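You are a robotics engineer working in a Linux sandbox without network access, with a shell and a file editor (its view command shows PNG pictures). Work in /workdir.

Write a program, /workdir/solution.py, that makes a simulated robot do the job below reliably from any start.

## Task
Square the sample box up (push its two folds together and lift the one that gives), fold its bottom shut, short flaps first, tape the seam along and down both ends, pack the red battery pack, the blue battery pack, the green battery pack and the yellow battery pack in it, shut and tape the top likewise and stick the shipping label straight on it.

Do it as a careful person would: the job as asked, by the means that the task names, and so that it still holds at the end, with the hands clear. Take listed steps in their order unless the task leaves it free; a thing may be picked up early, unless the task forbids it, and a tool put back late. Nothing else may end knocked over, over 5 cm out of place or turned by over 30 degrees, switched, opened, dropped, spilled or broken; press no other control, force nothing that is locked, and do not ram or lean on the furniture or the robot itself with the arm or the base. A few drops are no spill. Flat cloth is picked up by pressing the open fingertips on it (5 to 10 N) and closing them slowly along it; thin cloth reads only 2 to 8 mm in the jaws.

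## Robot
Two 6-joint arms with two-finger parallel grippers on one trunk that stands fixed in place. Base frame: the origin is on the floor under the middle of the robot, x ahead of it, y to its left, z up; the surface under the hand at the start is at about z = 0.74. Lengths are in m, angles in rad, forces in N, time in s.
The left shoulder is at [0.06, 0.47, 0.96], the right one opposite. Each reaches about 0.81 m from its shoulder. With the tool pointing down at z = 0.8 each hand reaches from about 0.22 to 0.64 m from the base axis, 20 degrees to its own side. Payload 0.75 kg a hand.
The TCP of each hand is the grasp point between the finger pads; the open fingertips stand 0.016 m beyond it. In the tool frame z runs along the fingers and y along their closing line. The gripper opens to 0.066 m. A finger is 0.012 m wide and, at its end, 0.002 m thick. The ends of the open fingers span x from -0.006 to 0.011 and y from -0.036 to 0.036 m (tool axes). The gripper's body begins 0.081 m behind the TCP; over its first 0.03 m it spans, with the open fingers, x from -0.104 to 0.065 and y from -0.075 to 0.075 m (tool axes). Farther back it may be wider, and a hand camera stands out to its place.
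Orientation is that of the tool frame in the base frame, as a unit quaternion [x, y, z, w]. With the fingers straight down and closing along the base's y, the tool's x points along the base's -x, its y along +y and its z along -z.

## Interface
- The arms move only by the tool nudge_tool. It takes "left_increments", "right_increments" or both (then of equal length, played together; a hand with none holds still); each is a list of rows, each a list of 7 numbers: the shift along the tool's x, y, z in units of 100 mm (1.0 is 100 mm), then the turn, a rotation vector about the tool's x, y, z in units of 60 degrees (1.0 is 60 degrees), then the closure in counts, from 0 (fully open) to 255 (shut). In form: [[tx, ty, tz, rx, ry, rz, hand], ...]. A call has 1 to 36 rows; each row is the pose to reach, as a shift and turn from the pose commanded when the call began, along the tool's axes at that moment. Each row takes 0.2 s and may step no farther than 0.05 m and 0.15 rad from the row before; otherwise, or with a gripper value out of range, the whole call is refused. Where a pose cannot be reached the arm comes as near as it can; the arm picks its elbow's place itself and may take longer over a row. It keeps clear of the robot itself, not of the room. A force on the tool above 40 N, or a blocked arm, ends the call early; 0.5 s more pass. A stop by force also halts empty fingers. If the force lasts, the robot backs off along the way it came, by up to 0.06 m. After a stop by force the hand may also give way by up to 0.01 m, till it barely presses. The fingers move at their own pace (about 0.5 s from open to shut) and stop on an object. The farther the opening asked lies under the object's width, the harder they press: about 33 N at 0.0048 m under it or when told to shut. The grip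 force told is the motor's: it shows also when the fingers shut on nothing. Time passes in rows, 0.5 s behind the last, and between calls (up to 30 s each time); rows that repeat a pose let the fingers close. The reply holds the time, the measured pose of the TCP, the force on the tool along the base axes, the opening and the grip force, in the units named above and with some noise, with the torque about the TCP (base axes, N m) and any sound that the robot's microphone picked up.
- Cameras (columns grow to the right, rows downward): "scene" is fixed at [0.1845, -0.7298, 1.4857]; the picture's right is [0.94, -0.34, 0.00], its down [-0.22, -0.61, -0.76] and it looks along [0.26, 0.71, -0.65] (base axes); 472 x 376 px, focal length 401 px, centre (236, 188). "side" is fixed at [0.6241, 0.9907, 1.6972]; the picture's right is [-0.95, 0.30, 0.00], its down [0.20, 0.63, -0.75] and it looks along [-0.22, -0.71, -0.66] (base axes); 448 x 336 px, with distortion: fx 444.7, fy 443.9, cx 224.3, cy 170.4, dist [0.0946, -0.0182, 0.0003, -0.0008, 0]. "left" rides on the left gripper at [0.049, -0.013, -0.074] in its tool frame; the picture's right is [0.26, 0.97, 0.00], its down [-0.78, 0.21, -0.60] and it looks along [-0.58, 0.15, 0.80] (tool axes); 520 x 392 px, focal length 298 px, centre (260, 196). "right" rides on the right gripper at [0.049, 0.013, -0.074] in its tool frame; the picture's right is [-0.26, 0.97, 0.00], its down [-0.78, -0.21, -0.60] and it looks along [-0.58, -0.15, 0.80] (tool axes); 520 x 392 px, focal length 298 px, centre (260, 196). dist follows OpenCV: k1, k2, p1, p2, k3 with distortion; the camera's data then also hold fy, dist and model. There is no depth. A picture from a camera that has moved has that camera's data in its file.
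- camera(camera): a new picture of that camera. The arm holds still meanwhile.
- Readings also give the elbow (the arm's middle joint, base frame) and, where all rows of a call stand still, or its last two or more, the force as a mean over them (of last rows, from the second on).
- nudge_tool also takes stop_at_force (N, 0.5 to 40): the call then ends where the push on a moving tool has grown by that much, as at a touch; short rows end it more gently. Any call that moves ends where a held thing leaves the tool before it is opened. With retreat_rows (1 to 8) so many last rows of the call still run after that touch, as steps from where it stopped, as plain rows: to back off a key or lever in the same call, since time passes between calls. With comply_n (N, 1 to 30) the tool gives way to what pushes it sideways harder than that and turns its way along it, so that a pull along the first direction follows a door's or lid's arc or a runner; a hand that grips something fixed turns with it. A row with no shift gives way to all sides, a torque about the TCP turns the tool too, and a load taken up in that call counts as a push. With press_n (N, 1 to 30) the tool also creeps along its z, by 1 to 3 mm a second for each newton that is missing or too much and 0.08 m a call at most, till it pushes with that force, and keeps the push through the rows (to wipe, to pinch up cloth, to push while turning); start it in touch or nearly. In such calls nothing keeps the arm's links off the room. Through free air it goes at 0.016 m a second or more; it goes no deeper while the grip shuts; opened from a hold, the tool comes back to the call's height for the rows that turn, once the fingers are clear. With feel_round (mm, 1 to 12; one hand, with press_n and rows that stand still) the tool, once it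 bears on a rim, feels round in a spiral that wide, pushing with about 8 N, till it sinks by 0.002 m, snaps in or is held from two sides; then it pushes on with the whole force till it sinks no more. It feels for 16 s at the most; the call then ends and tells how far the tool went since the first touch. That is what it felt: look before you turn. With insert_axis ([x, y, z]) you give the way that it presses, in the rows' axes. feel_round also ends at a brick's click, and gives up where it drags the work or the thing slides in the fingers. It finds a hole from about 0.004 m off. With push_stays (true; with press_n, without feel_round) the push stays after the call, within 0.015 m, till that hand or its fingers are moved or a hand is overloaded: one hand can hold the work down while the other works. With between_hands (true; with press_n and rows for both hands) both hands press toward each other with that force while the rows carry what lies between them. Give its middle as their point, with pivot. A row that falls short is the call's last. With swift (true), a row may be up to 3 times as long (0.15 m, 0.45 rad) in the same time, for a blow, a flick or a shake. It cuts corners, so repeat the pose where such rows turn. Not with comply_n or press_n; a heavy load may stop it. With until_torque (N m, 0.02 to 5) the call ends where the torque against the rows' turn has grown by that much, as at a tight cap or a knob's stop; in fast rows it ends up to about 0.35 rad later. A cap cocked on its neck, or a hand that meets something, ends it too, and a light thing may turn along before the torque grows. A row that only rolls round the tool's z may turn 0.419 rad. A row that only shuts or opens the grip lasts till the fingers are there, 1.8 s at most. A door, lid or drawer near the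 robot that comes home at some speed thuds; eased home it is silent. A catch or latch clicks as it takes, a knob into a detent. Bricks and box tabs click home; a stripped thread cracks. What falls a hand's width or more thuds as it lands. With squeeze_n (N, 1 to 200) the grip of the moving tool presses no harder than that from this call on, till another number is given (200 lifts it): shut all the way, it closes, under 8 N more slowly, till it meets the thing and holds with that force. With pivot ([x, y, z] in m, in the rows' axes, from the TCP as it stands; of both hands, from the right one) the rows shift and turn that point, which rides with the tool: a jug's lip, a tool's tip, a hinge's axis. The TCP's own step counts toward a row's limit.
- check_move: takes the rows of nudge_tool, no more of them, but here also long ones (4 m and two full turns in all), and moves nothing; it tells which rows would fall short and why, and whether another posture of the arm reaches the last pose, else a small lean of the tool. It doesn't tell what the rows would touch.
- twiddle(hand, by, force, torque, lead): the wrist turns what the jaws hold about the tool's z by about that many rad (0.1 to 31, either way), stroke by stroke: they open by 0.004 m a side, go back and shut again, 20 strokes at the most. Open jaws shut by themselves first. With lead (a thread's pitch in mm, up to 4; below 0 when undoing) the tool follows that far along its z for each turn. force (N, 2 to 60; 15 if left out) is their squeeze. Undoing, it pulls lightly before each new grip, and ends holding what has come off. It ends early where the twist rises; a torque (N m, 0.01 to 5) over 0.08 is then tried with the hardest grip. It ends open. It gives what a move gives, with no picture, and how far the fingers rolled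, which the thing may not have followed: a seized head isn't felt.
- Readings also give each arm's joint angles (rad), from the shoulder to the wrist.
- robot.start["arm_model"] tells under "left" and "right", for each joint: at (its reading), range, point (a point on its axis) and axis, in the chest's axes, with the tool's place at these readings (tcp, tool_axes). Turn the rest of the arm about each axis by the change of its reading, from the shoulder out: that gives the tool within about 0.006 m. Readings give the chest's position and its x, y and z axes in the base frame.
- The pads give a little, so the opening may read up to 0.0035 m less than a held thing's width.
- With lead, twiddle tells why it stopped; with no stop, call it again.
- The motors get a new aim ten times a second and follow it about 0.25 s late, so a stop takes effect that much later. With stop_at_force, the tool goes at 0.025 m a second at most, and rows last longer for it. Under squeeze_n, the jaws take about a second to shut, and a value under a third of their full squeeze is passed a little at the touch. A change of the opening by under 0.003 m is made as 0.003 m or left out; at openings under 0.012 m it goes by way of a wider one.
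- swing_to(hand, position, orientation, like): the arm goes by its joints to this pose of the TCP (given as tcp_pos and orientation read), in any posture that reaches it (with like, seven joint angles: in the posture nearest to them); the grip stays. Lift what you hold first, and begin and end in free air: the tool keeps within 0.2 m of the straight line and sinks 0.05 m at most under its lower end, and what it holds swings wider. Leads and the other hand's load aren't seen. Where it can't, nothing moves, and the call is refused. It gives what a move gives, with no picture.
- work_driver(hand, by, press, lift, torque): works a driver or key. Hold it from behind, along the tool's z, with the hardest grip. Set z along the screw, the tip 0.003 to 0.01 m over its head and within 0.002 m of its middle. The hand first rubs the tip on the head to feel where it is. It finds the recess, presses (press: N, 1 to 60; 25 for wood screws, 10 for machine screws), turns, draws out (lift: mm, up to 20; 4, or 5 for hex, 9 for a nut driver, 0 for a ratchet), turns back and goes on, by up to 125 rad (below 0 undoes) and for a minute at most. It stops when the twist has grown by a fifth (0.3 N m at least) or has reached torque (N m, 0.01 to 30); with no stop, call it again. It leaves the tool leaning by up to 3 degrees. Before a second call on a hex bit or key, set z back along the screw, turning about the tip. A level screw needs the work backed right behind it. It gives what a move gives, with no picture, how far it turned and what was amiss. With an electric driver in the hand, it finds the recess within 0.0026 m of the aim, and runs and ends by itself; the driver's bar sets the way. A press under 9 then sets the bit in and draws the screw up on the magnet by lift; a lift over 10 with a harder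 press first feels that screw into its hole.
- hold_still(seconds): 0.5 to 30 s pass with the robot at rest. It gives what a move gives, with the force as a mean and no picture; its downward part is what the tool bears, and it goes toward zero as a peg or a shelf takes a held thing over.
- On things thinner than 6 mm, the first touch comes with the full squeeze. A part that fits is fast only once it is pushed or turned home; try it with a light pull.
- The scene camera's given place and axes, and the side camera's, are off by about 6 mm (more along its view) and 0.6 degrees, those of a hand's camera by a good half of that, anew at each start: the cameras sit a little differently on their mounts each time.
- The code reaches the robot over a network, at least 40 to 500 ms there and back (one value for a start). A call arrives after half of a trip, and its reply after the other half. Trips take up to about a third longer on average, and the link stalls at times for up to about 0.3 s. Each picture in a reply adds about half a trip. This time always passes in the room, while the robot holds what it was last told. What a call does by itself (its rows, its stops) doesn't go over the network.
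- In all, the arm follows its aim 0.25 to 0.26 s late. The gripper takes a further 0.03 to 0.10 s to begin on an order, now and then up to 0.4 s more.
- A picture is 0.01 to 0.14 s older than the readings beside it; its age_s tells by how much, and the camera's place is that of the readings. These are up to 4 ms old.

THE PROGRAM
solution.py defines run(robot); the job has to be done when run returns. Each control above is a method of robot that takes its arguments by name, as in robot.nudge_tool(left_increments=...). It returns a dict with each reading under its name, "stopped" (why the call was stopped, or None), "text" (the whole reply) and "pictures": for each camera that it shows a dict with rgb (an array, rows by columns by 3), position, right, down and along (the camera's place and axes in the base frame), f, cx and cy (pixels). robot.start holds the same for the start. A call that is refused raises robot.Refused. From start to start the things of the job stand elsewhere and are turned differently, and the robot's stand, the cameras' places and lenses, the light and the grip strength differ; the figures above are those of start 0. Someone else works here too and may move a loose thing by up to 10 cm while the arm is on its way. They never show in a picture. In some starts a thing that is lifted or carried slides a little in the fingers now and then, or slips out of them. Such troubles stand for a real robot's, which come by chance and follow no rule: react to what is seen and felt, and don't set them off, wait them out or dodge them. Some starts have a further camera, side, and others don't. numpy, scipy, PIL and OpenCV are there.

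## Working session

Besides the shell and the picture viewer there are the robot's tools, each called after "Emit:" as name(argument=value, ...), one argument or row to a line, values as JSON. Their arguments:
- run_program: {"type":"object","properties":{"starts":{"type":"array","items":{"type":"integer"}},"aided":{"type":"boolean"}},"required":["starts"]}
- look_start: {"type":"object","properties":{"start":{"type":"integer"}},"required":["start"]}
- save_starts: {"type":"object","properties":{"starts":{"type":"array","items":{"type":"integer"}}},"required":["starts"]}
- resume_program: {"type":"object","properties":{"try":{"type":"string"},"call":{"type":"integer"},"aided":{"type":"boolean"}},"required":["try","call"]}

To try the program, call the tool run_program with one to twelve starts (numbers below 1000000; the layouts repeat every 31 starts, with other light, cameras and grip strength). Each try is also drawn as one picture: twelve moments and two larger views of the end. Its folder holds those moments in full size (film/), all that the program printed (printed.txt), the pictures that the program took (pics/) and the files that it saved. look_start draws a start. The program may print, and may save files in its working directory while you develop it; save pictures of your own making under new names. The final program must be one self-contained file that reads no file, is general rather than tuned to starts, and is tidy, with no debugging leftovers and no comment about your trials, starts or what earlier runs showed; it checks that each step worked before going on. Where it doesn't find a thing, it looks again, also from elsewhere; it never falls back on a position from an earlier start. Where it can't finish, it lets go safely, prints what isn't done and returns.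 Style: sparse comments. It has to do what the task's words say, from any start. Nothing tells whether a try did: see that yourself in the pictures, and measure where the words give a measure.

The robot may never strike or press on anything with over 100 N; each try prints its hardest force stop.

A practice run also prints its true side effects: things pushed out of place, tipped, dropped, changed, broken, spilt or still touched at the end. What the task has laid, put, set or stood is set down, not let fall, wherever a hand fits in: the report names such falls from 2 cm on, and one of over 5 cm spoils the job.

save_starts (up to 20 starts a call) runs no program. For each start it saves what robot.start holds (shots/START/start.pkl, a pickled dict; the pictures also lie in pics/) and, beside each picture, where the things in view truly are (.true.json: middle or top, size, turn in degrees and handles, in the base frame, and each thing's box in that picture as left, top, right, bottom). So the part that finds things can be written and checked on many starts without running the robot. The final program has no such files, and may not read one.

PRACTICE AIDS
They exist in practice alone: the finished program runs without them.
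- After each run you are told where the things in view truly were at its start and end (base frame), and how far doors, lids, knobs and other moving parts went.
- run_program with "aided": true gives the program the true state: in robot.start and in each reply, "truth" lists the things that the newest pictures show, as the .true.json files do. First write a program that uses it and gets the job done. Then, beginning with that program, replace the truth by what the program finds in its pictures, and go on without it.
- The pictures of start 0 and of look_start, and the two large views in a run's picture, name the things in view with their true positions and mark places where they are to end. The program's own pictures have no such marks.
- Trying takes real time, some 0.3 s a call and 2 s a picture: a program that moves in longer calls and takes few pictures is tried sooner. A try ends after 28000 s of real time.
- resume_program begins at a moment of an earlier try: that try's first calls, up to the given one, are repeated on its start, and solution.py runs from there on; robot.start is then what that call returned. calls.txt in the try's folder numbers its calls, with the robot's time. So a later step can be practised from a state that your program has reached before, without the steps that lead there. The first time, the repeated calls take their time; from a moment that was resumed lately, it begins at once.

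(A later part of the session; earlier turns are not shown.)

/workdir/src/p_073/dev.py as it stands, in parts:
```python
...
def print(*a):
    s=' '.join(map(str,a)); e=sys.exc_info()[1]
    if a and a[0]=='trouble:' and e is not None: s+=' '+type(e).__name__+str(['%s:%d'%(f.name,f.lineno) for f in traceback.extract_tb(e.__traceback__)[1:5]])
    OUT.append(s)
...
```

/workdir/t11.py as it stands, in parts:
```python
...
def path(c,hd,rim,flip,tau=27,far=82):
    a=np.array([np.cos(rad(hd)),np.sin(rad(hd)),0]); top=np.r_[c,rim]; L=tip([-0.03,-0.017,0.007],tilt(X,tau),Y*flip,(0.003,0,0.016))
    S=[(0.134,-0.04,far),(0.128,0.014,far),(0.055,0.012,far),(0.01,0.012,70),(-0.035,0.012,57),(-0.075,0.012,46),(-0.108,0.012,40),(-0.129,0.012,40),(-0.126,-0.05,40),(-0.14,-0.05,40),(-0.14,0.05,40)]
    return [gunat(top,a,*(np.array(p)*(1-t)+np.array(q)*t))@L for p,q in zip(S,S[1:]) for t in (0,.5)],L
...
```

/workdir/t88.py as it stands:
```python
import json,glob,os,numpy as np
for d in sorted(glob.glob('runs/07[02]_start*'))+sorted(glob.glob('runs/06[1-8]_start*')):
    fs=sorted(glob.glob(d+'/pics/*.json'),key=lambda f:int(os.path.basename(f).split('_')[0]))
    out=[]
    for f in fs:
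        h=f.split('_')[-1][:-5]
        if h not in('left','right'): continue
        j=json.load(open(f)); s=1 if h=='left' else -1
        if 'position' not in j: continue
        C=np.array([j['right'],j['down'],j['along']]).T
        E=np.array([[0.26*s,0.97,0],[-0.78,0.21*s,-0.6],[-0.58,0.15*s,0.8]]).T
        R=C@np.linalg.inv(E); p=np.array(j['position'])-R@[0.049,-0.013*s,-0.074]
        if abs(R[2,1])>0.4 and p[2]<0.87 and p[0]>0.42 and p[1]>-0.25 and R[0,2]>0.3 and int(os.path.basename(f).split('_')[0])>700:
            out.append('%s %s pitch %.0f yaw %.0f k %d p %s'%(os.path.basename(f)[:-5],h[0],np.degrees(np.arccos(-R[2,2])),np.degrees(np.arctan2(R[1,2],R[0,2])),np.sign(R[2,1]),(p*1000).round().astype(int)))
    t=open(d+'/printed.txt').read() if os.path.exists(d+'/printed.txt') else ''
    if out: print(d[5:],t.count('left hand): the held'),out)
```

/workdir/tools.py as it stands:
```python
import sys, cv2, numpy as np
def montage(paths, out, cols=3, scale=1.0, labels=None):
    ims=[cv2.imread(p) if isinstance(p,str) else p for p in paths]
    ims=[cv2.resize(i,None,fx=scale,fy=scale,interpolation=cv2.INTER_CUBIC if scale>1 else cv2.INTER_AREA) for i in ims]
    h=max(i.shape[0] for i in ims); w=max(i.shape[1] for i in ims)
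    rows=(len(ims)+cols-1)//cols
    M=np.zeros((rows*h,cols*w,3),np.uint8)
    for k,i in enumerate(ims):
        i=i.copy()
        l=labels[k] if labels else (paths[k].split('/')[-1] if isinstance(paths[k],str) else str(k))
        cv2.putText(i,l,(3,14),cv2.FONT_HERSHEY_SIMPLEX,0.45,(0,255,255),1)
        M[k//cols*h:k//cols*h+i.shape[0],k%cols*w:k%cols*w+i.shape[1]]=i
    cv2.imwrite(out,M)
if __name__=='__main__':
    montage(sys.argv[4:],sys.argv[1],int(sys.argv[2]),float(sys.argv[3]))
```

View /workdir/v/a.png

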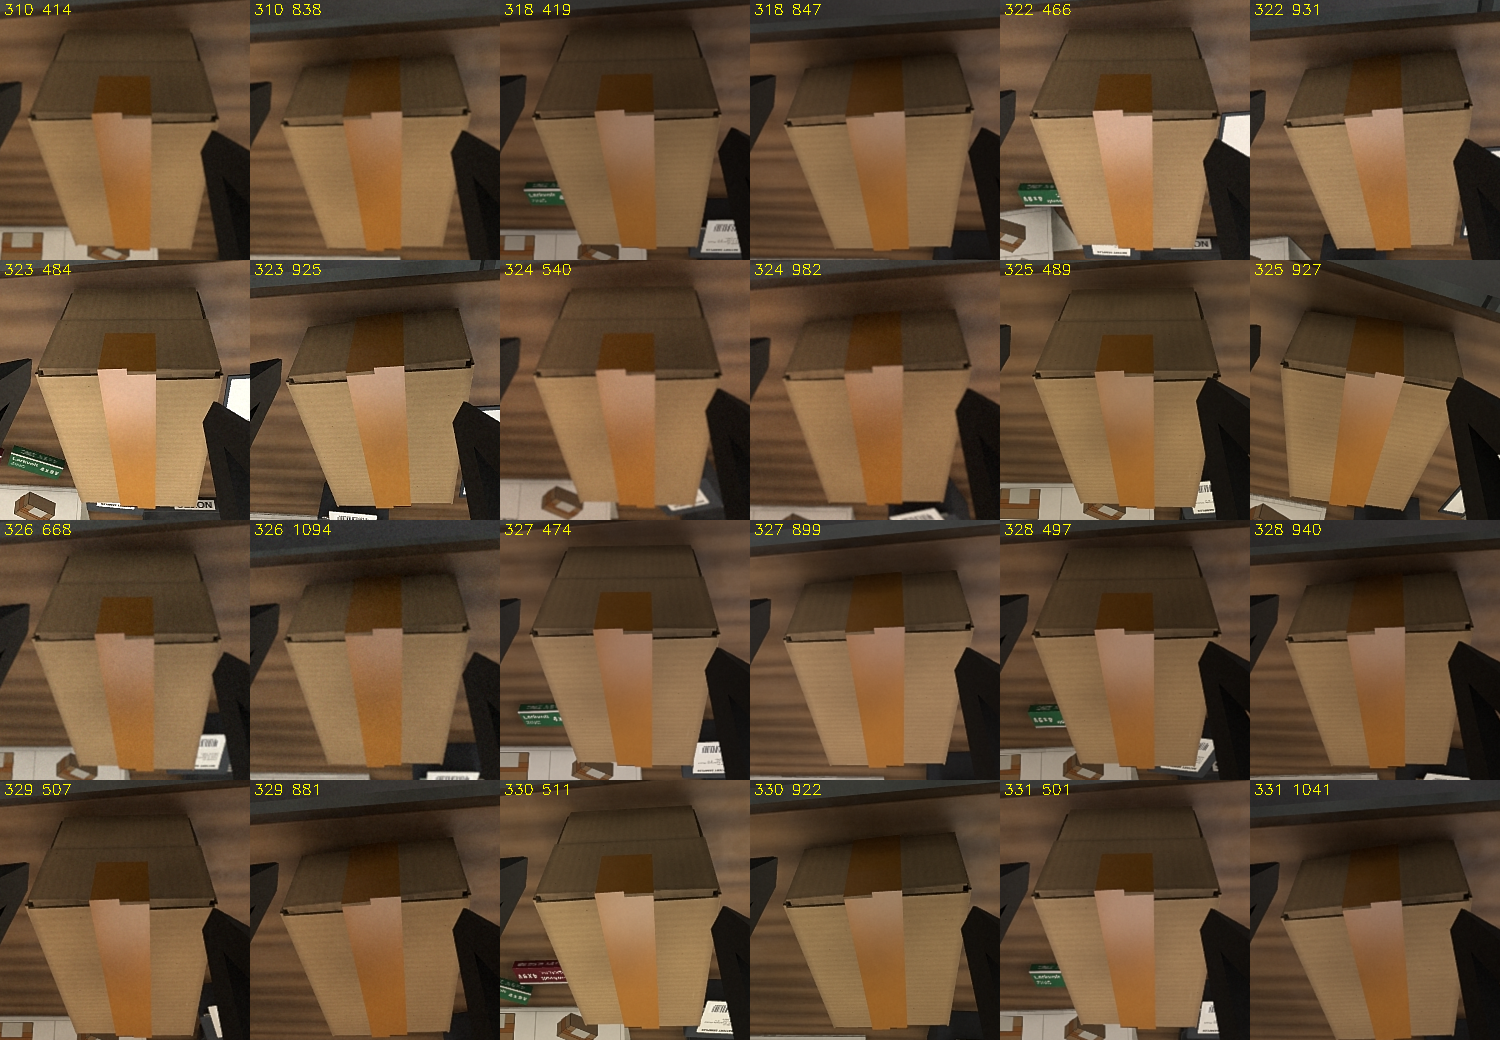

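View /workdir/v/b.png

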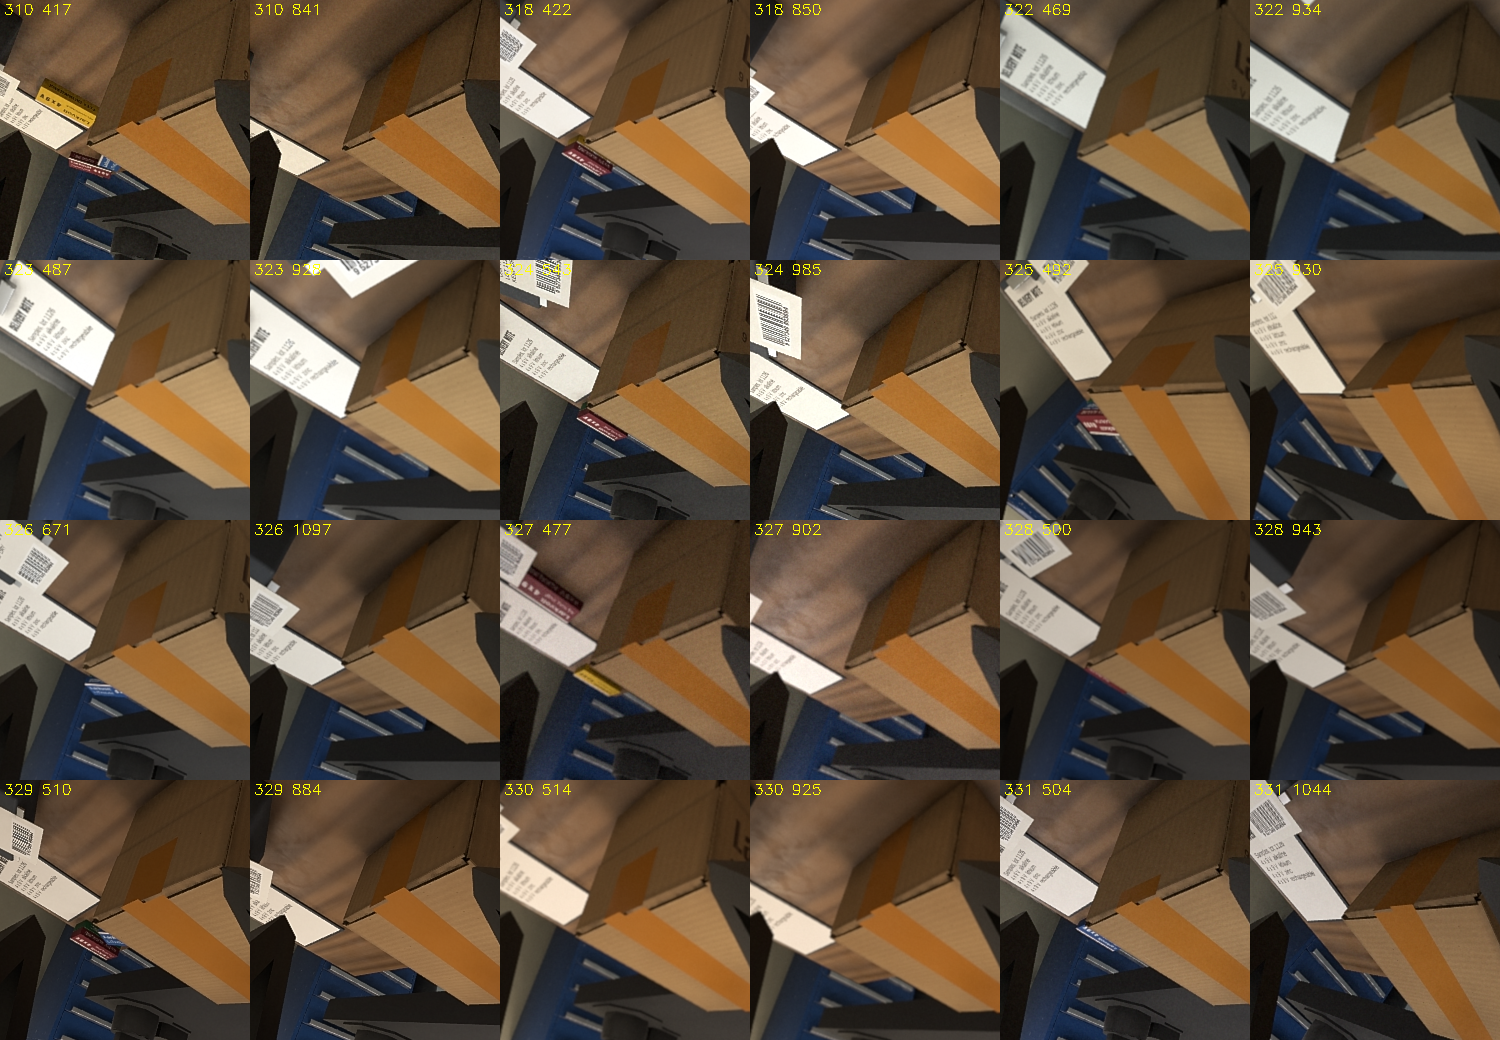

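View /workdir/v/c.png

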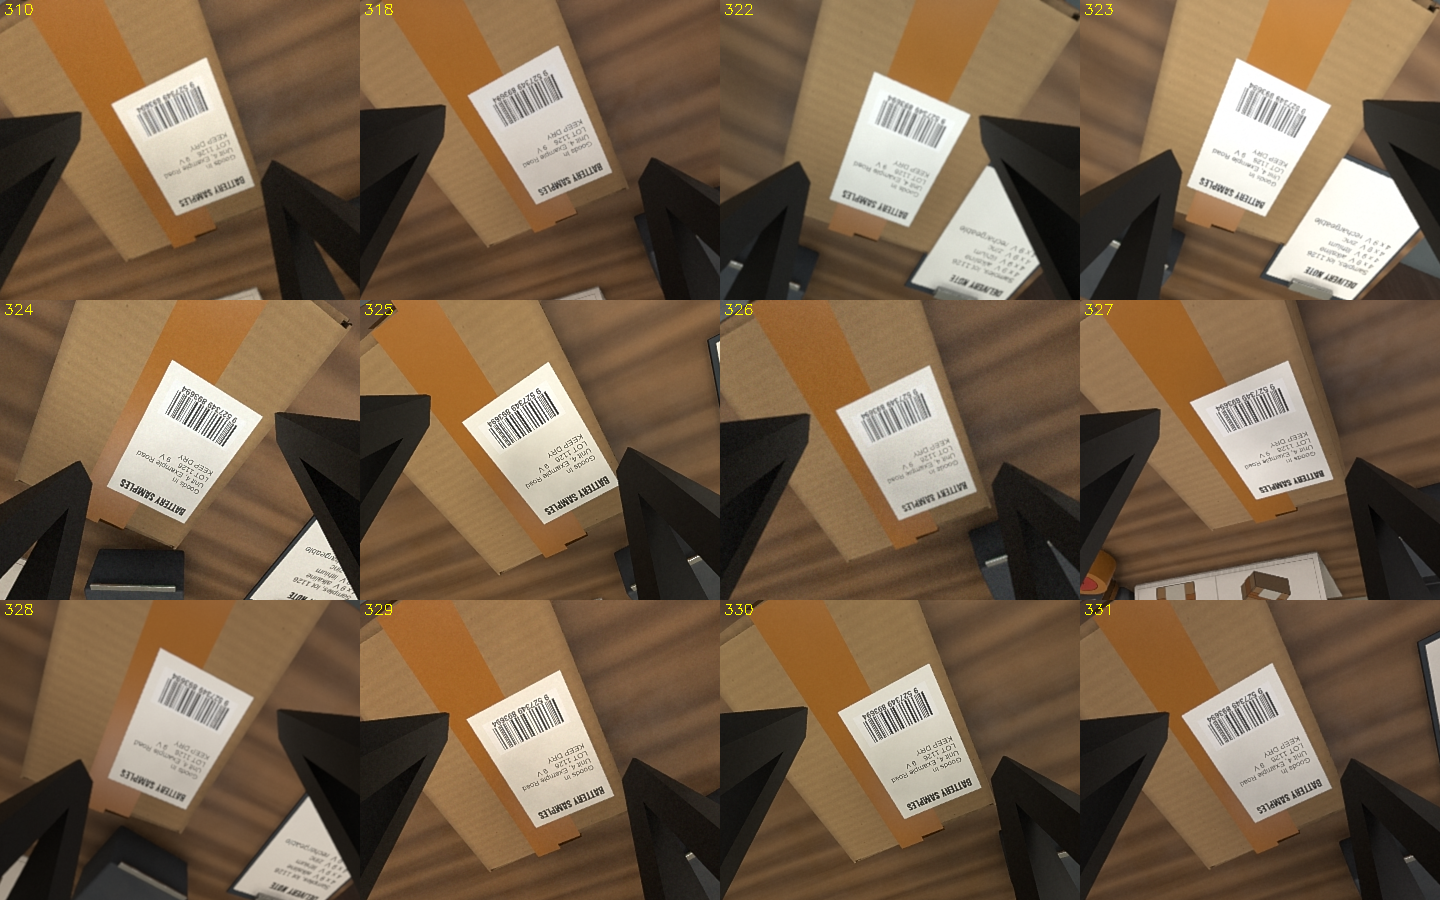

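```bash
cd /workdir; d=runs/075_start331/pics; ls $d/*.png | sed 's/.*\///' | sort -n | awk -F_ '($1>380 && $1<660) || ($1>900 && $1<1060)' | tr '\n' ' '; python3 - <<'E'
import cv2,numpy as np
ims=[]
for f in ['331/pics/504_right','331/pics/1044_right','331/pics/1041_left','328/pics/500_right','324/pics/543_right','329/pics/510_right']:
    im=cv2.imread('runs/075_start%s.png'%f)[40:220,170:370]; im=cv2.resize(im,None,fx=3,fy=3,interpolation=cv2.INTER_CUBIC); im=(255*(im/255.)**0.65).astype(np.uint8); cv2.putText(im,f,(3,14),0,0.5,(0,255,255),1); ims.append(im)
cv2.imwrite('v/a.png',np.vstack([np.hstack(ims[:3]),np.hstack(ims[3:])]))
E
ls t8*.py t7*.py | tr '\n' ' '; grep -n "071" t*.py | head
```

```text
392_left.png 395_right.png 400_left.png 409_left.png 412_right.png 416_right.png 427_right.png 439_right.png 442_left.png 452_right.png 485_right.png 493_left.png 497_right.png 501_left.png 504_right.png 507_right.png 511_left.png 523_left.png 527_right.png 531_left.png 533_right.png 546_left.png 550_right.png 554_left.png 563_left.png 566_right.png 569_left.png 572_right.png 575_left.png 578_left.png 587_left.png 607_left.png 610_left.png 613_right.png 616_left.png 619_left.png 628_left.png 647_left.png 650_left.png 653_right.png 656_right.png 659_right.png 907_right.png 940_right.png 950_left.png 954_right.png 958_right.png 966_right.png 977_right.png 980_left.png 991_right.png 1023_right.png 1034_left.png 1038_right.png 1041_left.png 1044_right.png 1047_right.png t7.py t70.py t71.py t72.py t73.py t74.py t75.py t76.py t8.py t80.py t81.py t82.py t83.py t84.py t85.py t86.py t87.py t88.py t89.py t75.py:3:for d in sorted(glob.glob('runs/071_start*')):
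```

View /workdir/v/a.png

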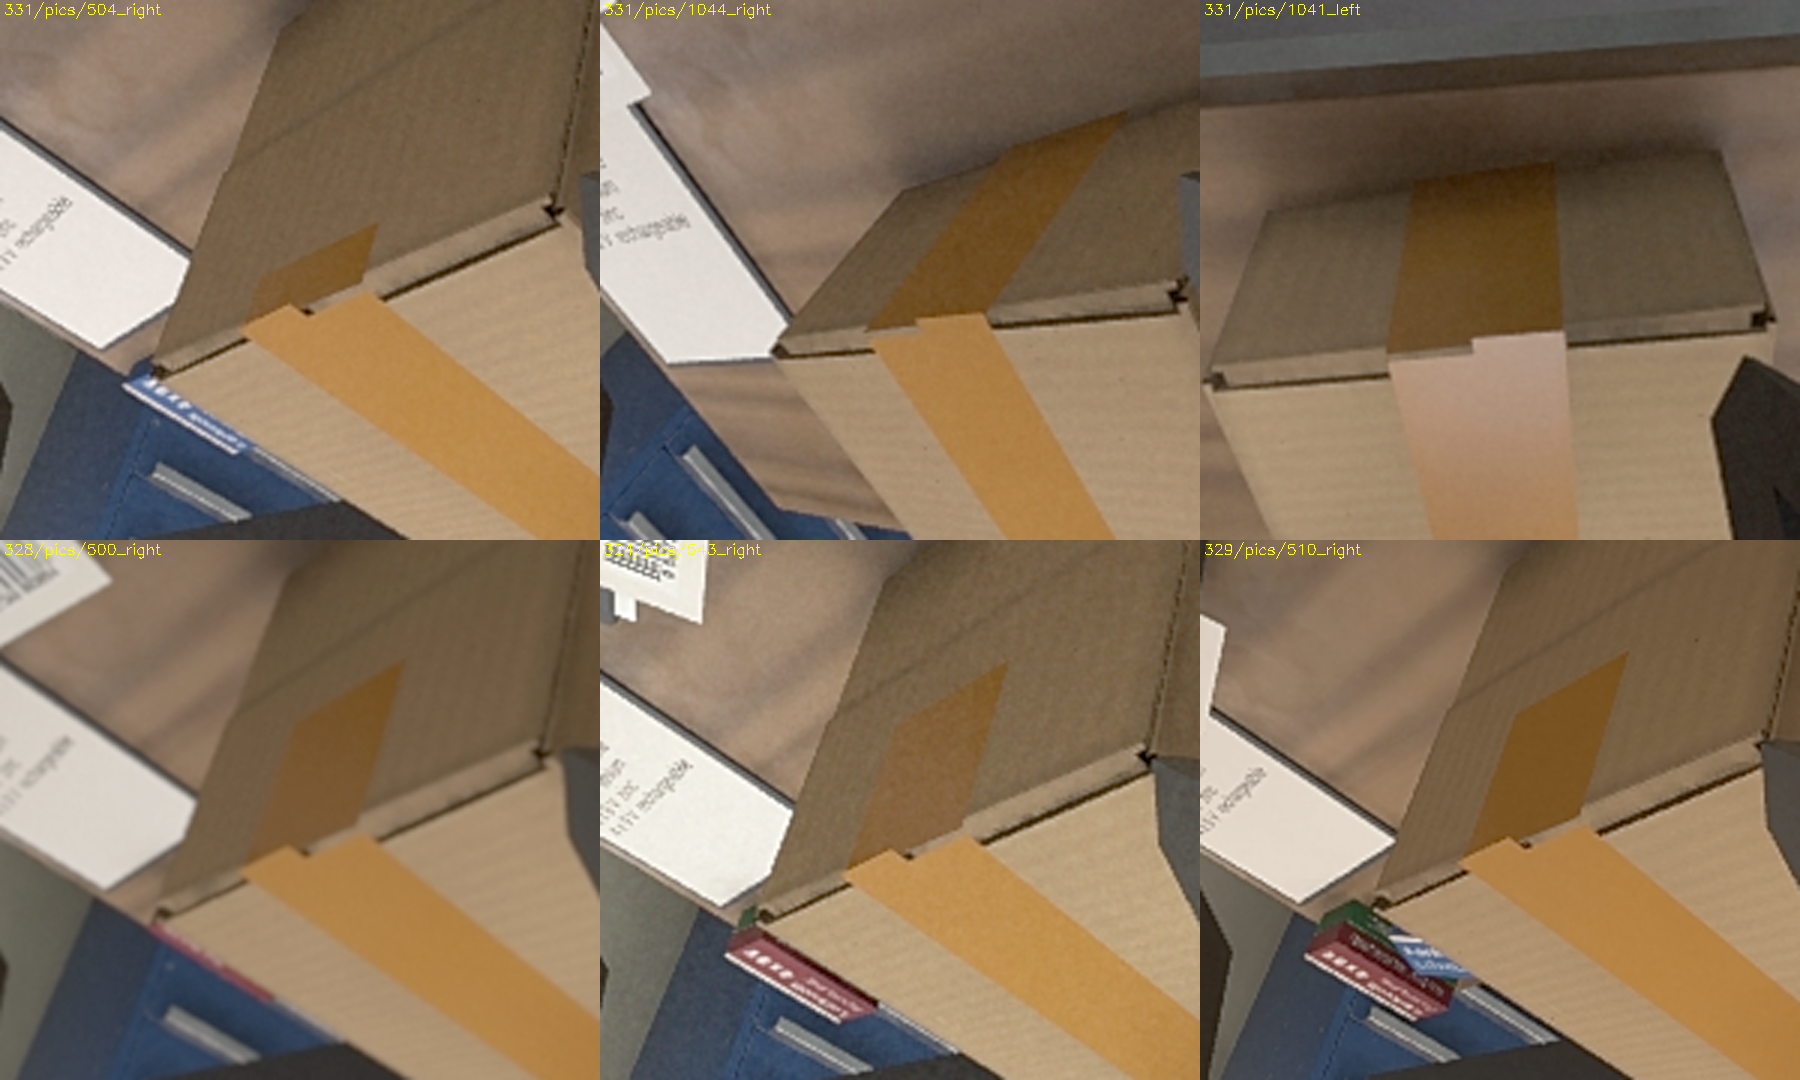

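```bash
cd /workdir; cat t75.py | cut -c1-260; cat runs/075_start331/printed.txt; awk '$1>375 && $1<475' runs/075_start331/calls.txt | awk '{printf "%s:%s:%s ", $1,$2,substr($4,1,1)}'; ls runs/075_start329/pics/*.png | sed 's/.*\///' | sort -n | awk -F_ '($1>380 && $1<520)' | tr '\n' ' '
```

```text
exec(open('lglib.py').read())
ims=[]
for d in sorted(glob.glob('runs/071_start*')):
    run=d[5:]; L,F=ld(run)
    for f in F:
        if f['name']!='taped': continue
        v=unpack(f['views'][0][0]); x=f['at']['box']; bottom=f['n']<700
        B=Carton('upright',0 if bottom else 90).place(x); top=B[:3,3]+Z*(Carton.RIM+Carton.BOARD/2); a,b=B[:3,0],B[:3,1]
        e=a*np.sign((v.place[:3,3]-top)@a); c=top+e*HALF_LENGTH
        s,y=np.meshgrid(np.arange(-0.04,0.07,0.0005),np.arange(-0.035,0.035,0.0005),indexing='ij')
        P=c+b*y[...,None]-Z*np.maximum(s,0)[...,None]+e*np.minimum(s,0)[...,None]
        im=sample(v.rgb[...,::-1].copy(),v.project(P)).copy(); im=(255*(im/255.)**0.6).astype(np.uint8)
        for k in range(0,70,10): cv2.line(im,(0,80+2*k),(8,80+2*k),(0,255,255),1)
        cv2.putText(im,'%s %s %s'%(run[-3:],'B' if bottom else 'T','near' if e[0]<0 else 'far'),(3,12),0,0.42,(255,0,0),1); ims.append(im)
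grid(ims,8)
trouble: the right hand cannot reach [0.52 0.02 0.97]
trouble: a pose was out of reach
trouble: stopped in row 9 (left hand): the held thing left the tool; the commanded pose is now the measured one
done
376:753.4:n 377:754.2:n 378:755.0:n 379:756.2:n 380:756.4:c 381:757.7:n 382:760.1:n 383:760.9:n 384:761.9:n 385:762.7:n 386:763.9:n 387:769.0:n 388:776.9:n 389:784.2:n 390:785.4:n 391:785.5:c 392:789.9:n 393:791.1:n 394:791.2:c 395:792.3:n 396:793.1:n 397:794.0:n 398:796.2:n 399:797.8:n 400:800.5:n 401:801.3:n 402:802.1:n 403:803.3:n 404:803.4:c 405:806.4:n 406:807.2:n 407:809.0:n 408:810.8:n 409:812.9:n 410:817.1:n 411:818.7:n 412:820.6:n 413:823.2:n 414:828.0:n 415:829.1:n 416:829.9:n 417:831.9:n 418:834.4:n 419:837.2:n 420:840.0:n 421:842.5:n 422:844.7:n 423:851.7:n 424:852.6:n 425:853.5:n 426:854.9:n 427:856.5:n 428:858.6:n 429:863.6:n 430:866.7:n 431:875.5:n 432:883.4:n 433:884.6:n 434:885.8:n 435:885.9:c 436:892.4:n 437:893.2:n 438:895.0:n 439:896.1:n 440:898.0:n 441:903.7:n 442:904.9:n 443:905.0:c 444:913.0:n 445:915.2:n 446:916.5:n 447:916.6:c 448:921.4:n 449:922.6:n 450:922.7:c 451:925.3:n 452:926.5:n 453:926.7:c 454:930.2:n 455:931.4:n 456:931.5:c 457:938.5:n 458:944.8:n 459:946.0:n 460:946.1:c 461:948.1:n 462:949.0:n 463:949.9:n 464:950.7:n 465:952.5:n 466:960.2:n 467:961.7:n 468:964.9:n 469:971.6:n 470:972.8:n 471:973.0:c 472:981.1:n 473:982.1:n 474:983.4:n 381_right.png 397_left.png 400_right.png 405_left.png 413_left.png 416_right.png 420_right.png 432_right.png 443_right.png 447_left.png 457_right.png 490_right.png 500_left.png 504_right.png 507_left.png 510_right.png 514_right.png 518_left.png 
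```

```bash
cd /workdir; sed -i "s/glob.glob('runs\/07\[02\]_start\*'))+sorted(glob.glob('runs\/06\[1-8\]_start\*'))/glob.glob('runs\/075_start*'))/; s/abs(R\[2,1\])>0.4/abs(R[2,1])>0.4/; s/R\[0,2\]>0.3/R[0,2]>-0.1/" t88.py; python3 t88.py | cut -c1-330; d=runs/075_start324/pics;  ls $d/*.png | sed 's/.*\///' | sort -n | awk -F_ '($1>984)' | tr '\n' ' '
```

```text
075_start310 0 ['857_left l pitch 67 yaw 3 k 1 p [520 173 839]']
075_start318 1 ['864_left l pitch 36 yaw 2 k 1 p [539 116 851]']
075_start322 0 ['1025_right r pitch 35 yaw -3 k -1 p [559 -91 849]']
075_start323 0 ['943_right r pitch 33 yaw -10 k -1 p [534 -84 847]']
075_start324 0 ['1168_right r pitch 36 yaw 27 k -1 p [543   4 851]', '1207_left l pitch 67 yaw -35 k 1 p [506  51 844]', '1283_left l pitch 67 yaw -35 k 1 p [506  51 845]', '1356_left l pitch 67 yaw -35 k 1 p [507  52 845]']
075_start325 1 ['947_left l pitch 36 yaw 9 k 1 p [547  73 847]', '982_left l pitch 66 yaw -29 k -1 p [517 139 843]']
075_start326 0 ['1114_left l pitch 35 yaw 2 k 1 p [519  68 847]']
075_start327 0 ['919_left l pitch 34 yaw 1 k 1 p [562  94 847]']
075_start328 1 ['960_left l pitch 37 yaw -11 k 1 p [529  59 853]', '997_left l pitch 63 yaw -57 k -1 p [502 117 833]']
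075_start329 1 ['898_left l pitch 36 yaw 16 k 1 p [530 115 849]']
075_start330 0 ['942_left l pitch 35 yaw -10 k 1 p [554 100 850]']
075_start331 1 ['1073_left l pitch 37 yaw -0 k 1 p [543  96 850]', '1111_left l pitch 66 yaw -41 k 1 p [496 146 841]']
985_right.png 988_right.png 991_left.png 994_left.png 999_left.png 1002_left.png 1005_left.png 1008_left.png 1011_left.png 1014_left.png 1017_left.png 1020_left.png 1023_left.png 1026_left.png 1029_left.png 1033_right.png 1036_right.png 1040_right.png 1043_right.png 1046_right.png 1049_right.png 1052_right.png 1055_right.png 1058_right.png 1061_right.png 1064_right.png 1068_left.png 1077_left.png 1080_right.png 1083_left.png 1086_left.png 1091_left.png 1094_left.png 1098_left.png 1101_left.png 1104_left.png 1107_left.png 1110_left.png 1113_left.png 1116_left.png 1119_left.png 1122_left.png 1126_right.png 1129_right.png 1132_right.png 1135_right.png 1138_right.png 1141_right.png 1144_right.png 1147_right.png 1150_right.png 1153_right.png 1156_right.png 1168_right.png 1186_left.png 1189_right.png 1192_left.png 1195_left.png 1198_left.png 1207_left.png 1251_right.png 1260_left.png 1263_right.png 1266_left.png 1269_left.png 1272_left.png 1283_left.png 1326_right.png 1335_left.png 1338_right.png 1341_left.png 1344_left.png 1347_left.png 1356_left.png 1395_right.png 
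```

```bash
cd /workdir; d=runs/075_start324/pics; python3 tools.py v/a.png 4 0.9 $d/991_left.png $d/994_left.png $d/1068_left.png $d/1083_left.png $d/1168_right.png $d/1207_left.png $d/1283_left.png $d/1356_left.png runs/075_start325/pics/982_left.png runs/075_start328/pics/997_left.png runs/075_start331/pics/1111_left.png $d/1272_left.png; d=runs/075_start331/pics; python3 tools.py v/b.png 4 0.9 $d/427_right.png $d/439_right.png $d/442_left.png $d/452_right.png $d/485_right.png $d/493_left.png runs/075_start329/pics/457_right.png runs/075_start329/pics/490_right.png
```

```text
(no output)
```

View /workdir/v/a.png

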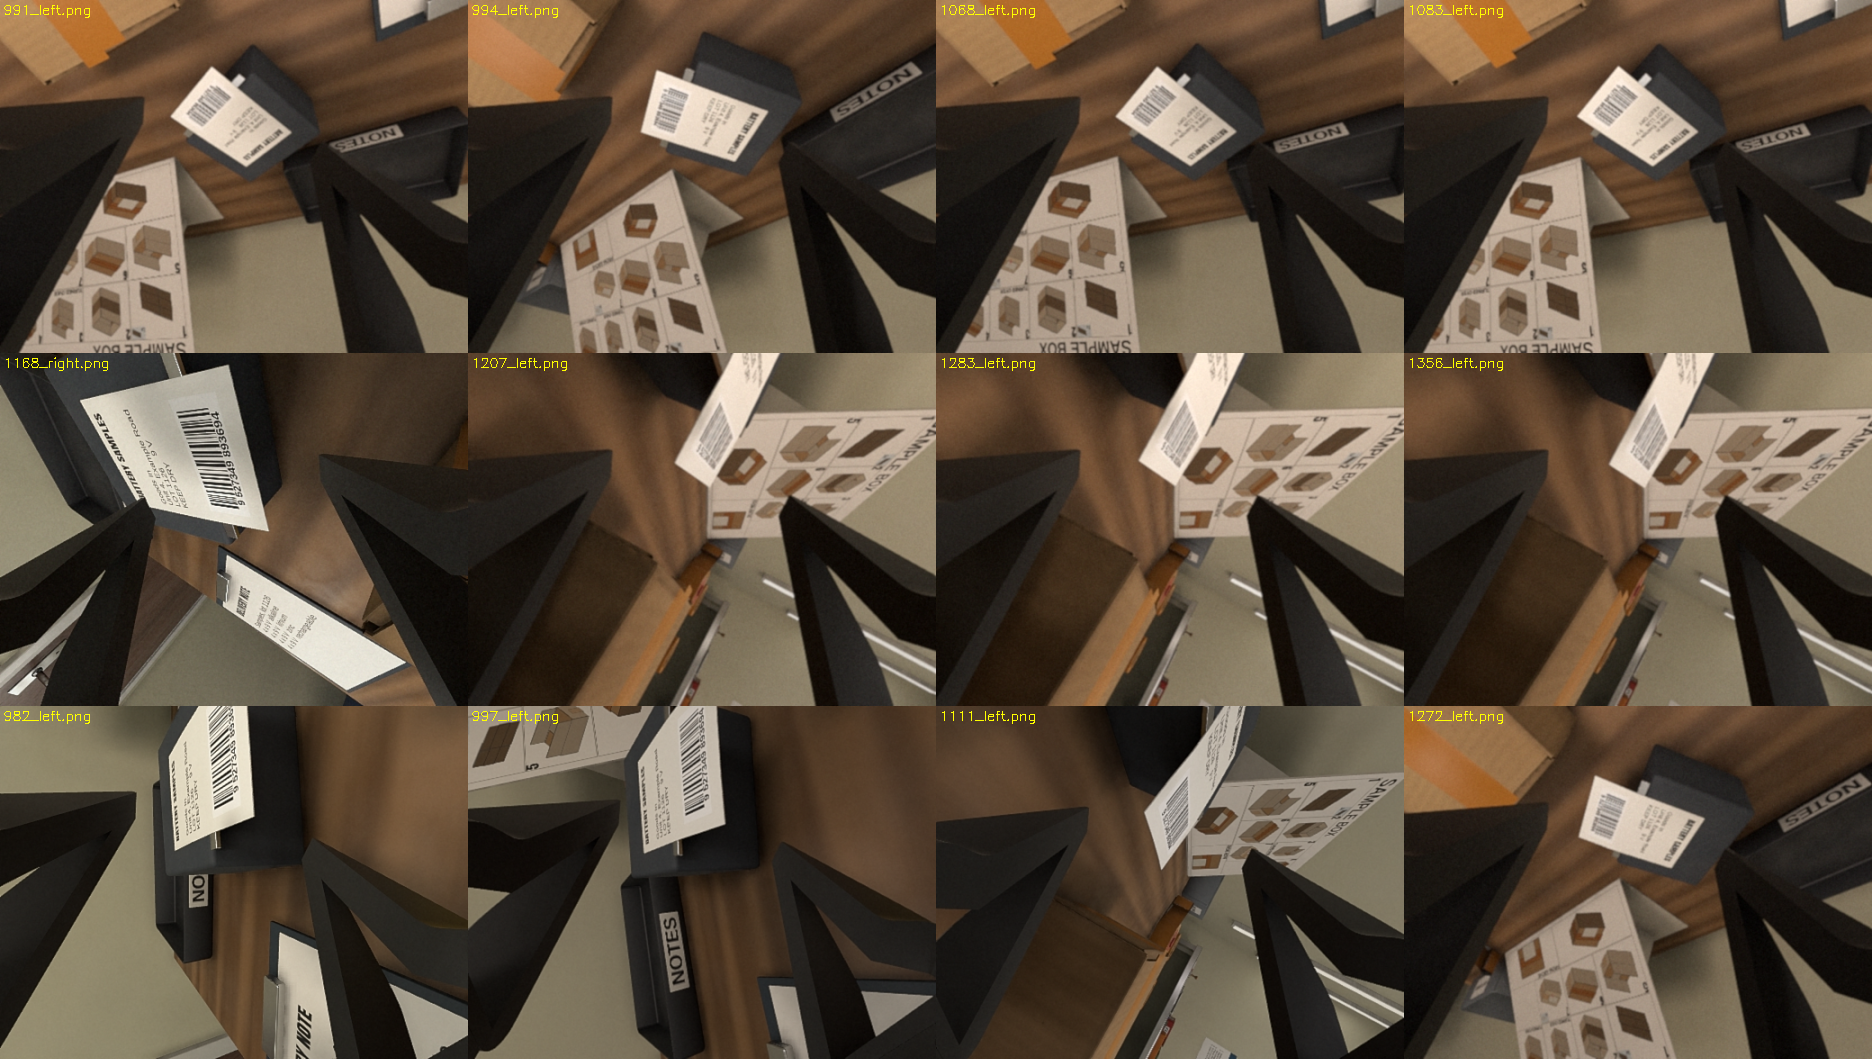

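View /workdir/v/b.png

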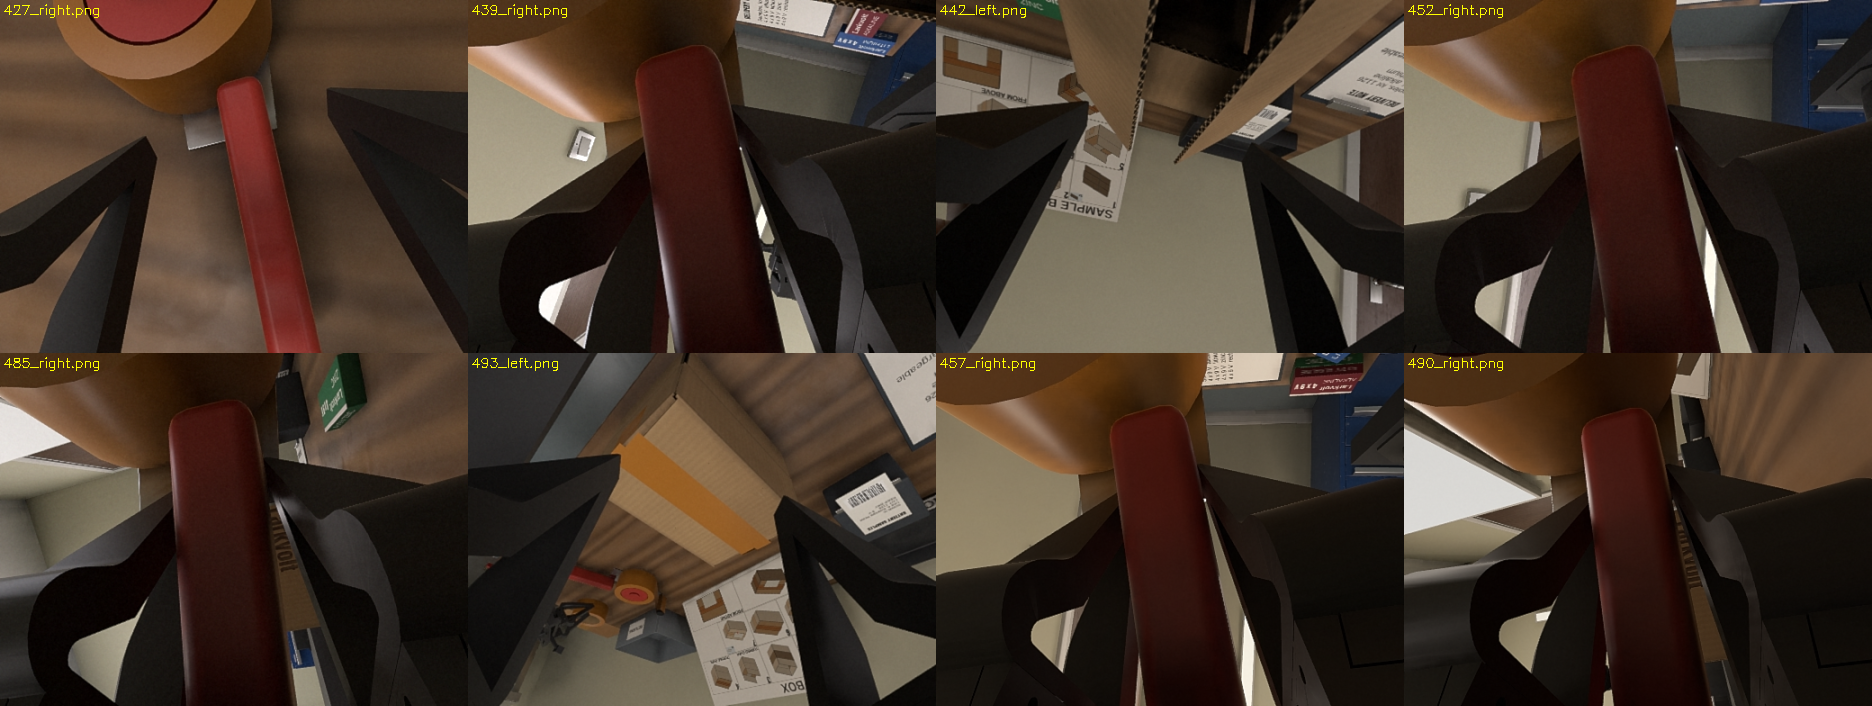

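Emit:
save_starts(
  starts=[324,331],
)

```text
shots/324: start.pkl, pics/000_scene.true.json, pics/000_right.true.json, pics/000_left.true.json, pics/000_side.true.json
shots/331: start.pkl, pics/000_scene.true.json, pics/000_right.true.json, pics/000_left.true.json, pics/000_side.true.json
```

```bash
cd /workdir; grep -n "^def shade(" -A26 p/c_see.py; grep -n "^def shaded" -A8 p/c_see.py; sed -n 258,287p p/c_see.py; python3 - <<'E'
import glob,os
for run,pics in (('075_start324',(1207,1283,1356)),('075_start325',(982,)),('075_start328',(997,)),('075_start331',(1111,)),('072_start318',(853,891,1034,1179)),('072_start311',(990,1027,1097))):
    C=[l.split() for l in open('runs/%s/calls.txt'%run)]; cams=[i for i,c in enumerate(C) if c[3]=='camera']
    P=sorted(int(os.path.basename(f).split('_')[0]) for f in glob.glob('runs/%s/pics/*.png'%run) if '/000_' not in f)
    for p in pics:
        i=cams[len(cams)-len(P)+P.index(p)]
        print(run,p,i,' '.join('%.1f'%(float(b[1])-float(a[1])) for a,b in zip(C[i:i+22],C[i+1:])))
E
```

```text
140:def shade(rgb, name):
141-    r, g, b = np.moveaxis(np.log(cv2.GaussianBlur(rgb.astype(np.float32), (0, 0), 0.8) + 6), -1, 0)
142-    rg, gb = r - g, g - b
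143-    brown = (rg > 0.12) & (rg < 0.5) & (gb > 0.12) & (gb < 0.66) & (r > 3.7)
144-    if name == 'card':
145-        return brown * np.clip((r - np.median(r[brown]) if brown.any() else 0) * 1.5 + 0.5, 0, 1)
146-    return {'red': (rg > 0.58) & (gb < np.maximum(0.3, 0.42 * rg)), 'blue': (rg < -0.22) & (gb < -0.24), 'brown': brown,
147-            'green': (rg < -0.22) & (gb > 0.15), 'yellow': (gb > 0.85) & (rg < 0.42) & (gb > 2.6 * rg),
148-            'white': (np.abs(rg - 0.03) < 0.12) & (np.abs(gb - 0.06) < 0.14) & (g > 4.95)}[name]
149-
150-
151-def shaded(views, name, points):
152-    """Whether the points have the shade, wherever the views show them."""
153-    found = [sample(shade(v.rgb, name).astype(np.float32), v.project(points))[v.shows(points)] for v in views]
154-    return np.concatenate([[], *found])
155-
156-
157-def top_view(views, name, height, step):
158-    """How much of a shade the views show at each place of a level plane, and whether any of them shows it."""
159-    grid = ground_map(height, step)
160-    total, count = np.zeros((2, *grid.shape[:2]), np.float32)
161-    for view in views:
162-        uv = view.project(grid)
163-        rays = grid - view.place[:3, 3]
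164-        weight = sample(view.free, uv) * (unit(rays)[..., 2] ** 4 * (rays[..., 2] < 0))
165-        total += weight * sample(shade(view.rgb, name).astype(np.float32), uv)
166-        count += weight
151:def shaded(views, name, points):
152-    """Whether the points have the shade, wherever the views show them."""
153-    found = [sample(shade(v.rgb, name).astype(np.float32), v.project(points))[v.shows(points)] for v in views]
154-    return np.concatenate([[], *found])
155-
156-
157-def top_view(views, name, height, step):
158-    """How much of a shade the views show at each place of a level plane, and whether any of them shows it."""
159-    grid = ground_map(height, step)
class Slab(Solid):
    """A level block of one shade whose top is at the given height."""
    twist = np.pi / 2

    def __init__(self, shade, size, height):
        self.shade, self.half, self.height = shade, np.array(size) / 2, height
        self.radius = np.linalg.norm(self.half)

    def shape(self, p):
        return (np.abs(p) < self.half[:2]).all(-1)

    def place(self, x):
        return flat(*x[:3], TABLE + self.height - self.half[2] + x[3])

    def blocks(self, x):
        return [(self.place(x), self.half)]


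class Pack(Slab):
    THICK = 0.02

    def __init__(self, colour, height=THICK):
        super().__init__(colour, (0.108, 0.051, self.THICK), height)


class PackOnEdge(Slab):
    def __init__(self, colour):
        super().__init__(colour, (0.108, Pack.THICK, 0.051), 0.051)


075_start324 1207 1140 1.2 1.2 0.8 0.7 1.0 1.2 0.8 0.8 1.1 1.2 7.8 1.2 0.9 0.7 4.8 0.8 3.6 3.2 1.4 2.8 1.1 4.0
075_start324 1283 1215 1.2 1.2 0.7 0.8 1.0 1.2 1.1 1.2 8.0 1.6 0.8 0.8 0.7 4.8 1.0 3.7 3.2 1.3 2.8 1.2 4.0 1.8
075_start324 1356 1287 1.2 1.4 1.0 1.1 1.2 0.8 1.2 7.8 1.4 4.8 0.7 3.7 3.2 1.4 2.8 1.1 4.0 1.8 6.2 3.4 1.4 2.4
075_start325 982 916 1.3 1.2 1.0 1.2 1.2 1.2 7.9 2.6 4.9 0.8 4.1 3.2 1.4 2.8 2.0 4.0 1.9 4.8 3.4 1.4 2.4 1.4
075_start328 997 929 1.7 1.6 1.2 1.1 1.3 1.2 1.5 1.5 1.5 8.2 3.9 1.0 5.2 1.1 4.0 3.5 2.0 3.0 1.5 4.4 2.1 5.2
075_start331 1111 1043 1.3 1.2 0.9 1.0 1.2 1.2 0.8 0.9 1.2 7.9 3.2 0.8 0.9 0.8 5.0 0.8 4.1 3.2 1.5 2.8 1.2 4.1
072_start318 853 790 1.4 1.1 0.9 1.2 1.1 0.9 1.1 1.2 1.4 2.7 2.1 2.2 4.5 1.0 1.3 1.0 0.9 2.8 1.4 0.2 4.2 1.4
072_start318 891 827 1.5 1.1 1.0 1.1 1.1 1.1 1.5 8.0 2.1 0.9 5.0 3.9 3.4 1.5 2.9 1.4 3.7 2.0 4.6 3.6 1.5 2.5
072_start318 1034 967 1.4 1.2 0.9 0.9 1.1 1.1 0.9 1.2 1.3 8.0 2.0 0.9 4.9 1.0 3.8 3.4 1.5 3.0 1.3 3.9 1.9 4.6
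072_start318 1179 1110 1.4 1.2 0.9 1.1 1.1 1.1 1.4 2.0 2.4 2.2 4.3 0.9 1.4 0.9 1.0 2.8 1.4 0.3 4.2 1.3 0.2 3.9
072_start311 990 924 1.3 1.0 0.8 0.8 1.0 0.9 0.8 1.0 1.2 2.6 2.0 2.0 4.0 0.8 1.2 0.8 0.8 2.9 1.2 0.1 3.9 1.2
072_start311 1027 961 1.2 1.0 0.8 0.8 1.0 1.0 0.9 1.0 1.2 7.9 1.4 0.8 0.7 0.8 4.9 0.8 3.7 3.2 1.4 2.8 1.2 3.6
072_start311 1097 1030 1.2 1.0 0.8 0.7 1.0 0.8 0.8 1.0 1.0 0.8 1.2 2.4 2.0 2.0 4.2 0.8 1.3 0.8 0.8 2.8 1.2 0.1
```

```bash
cd /workdir && cmp solution.py runs/075_start322/solution.py && echo same && wc solution.py && python -c "import ast;ast.parse(open('solution.py').read())" && grep -n "open(\|imwrite\|pickle\|np.load\|truth" solution.py | head; ls runs | tail -15
```

```text
same
  2401  14889 119427 solution.py
072_start319
072_start320
072_start321
075_start310
075_start318
075_start322
075_start323
075_start324
075_start325
075_start326
075_start327
075_start328
075_start329
075_start330
075_start331
```

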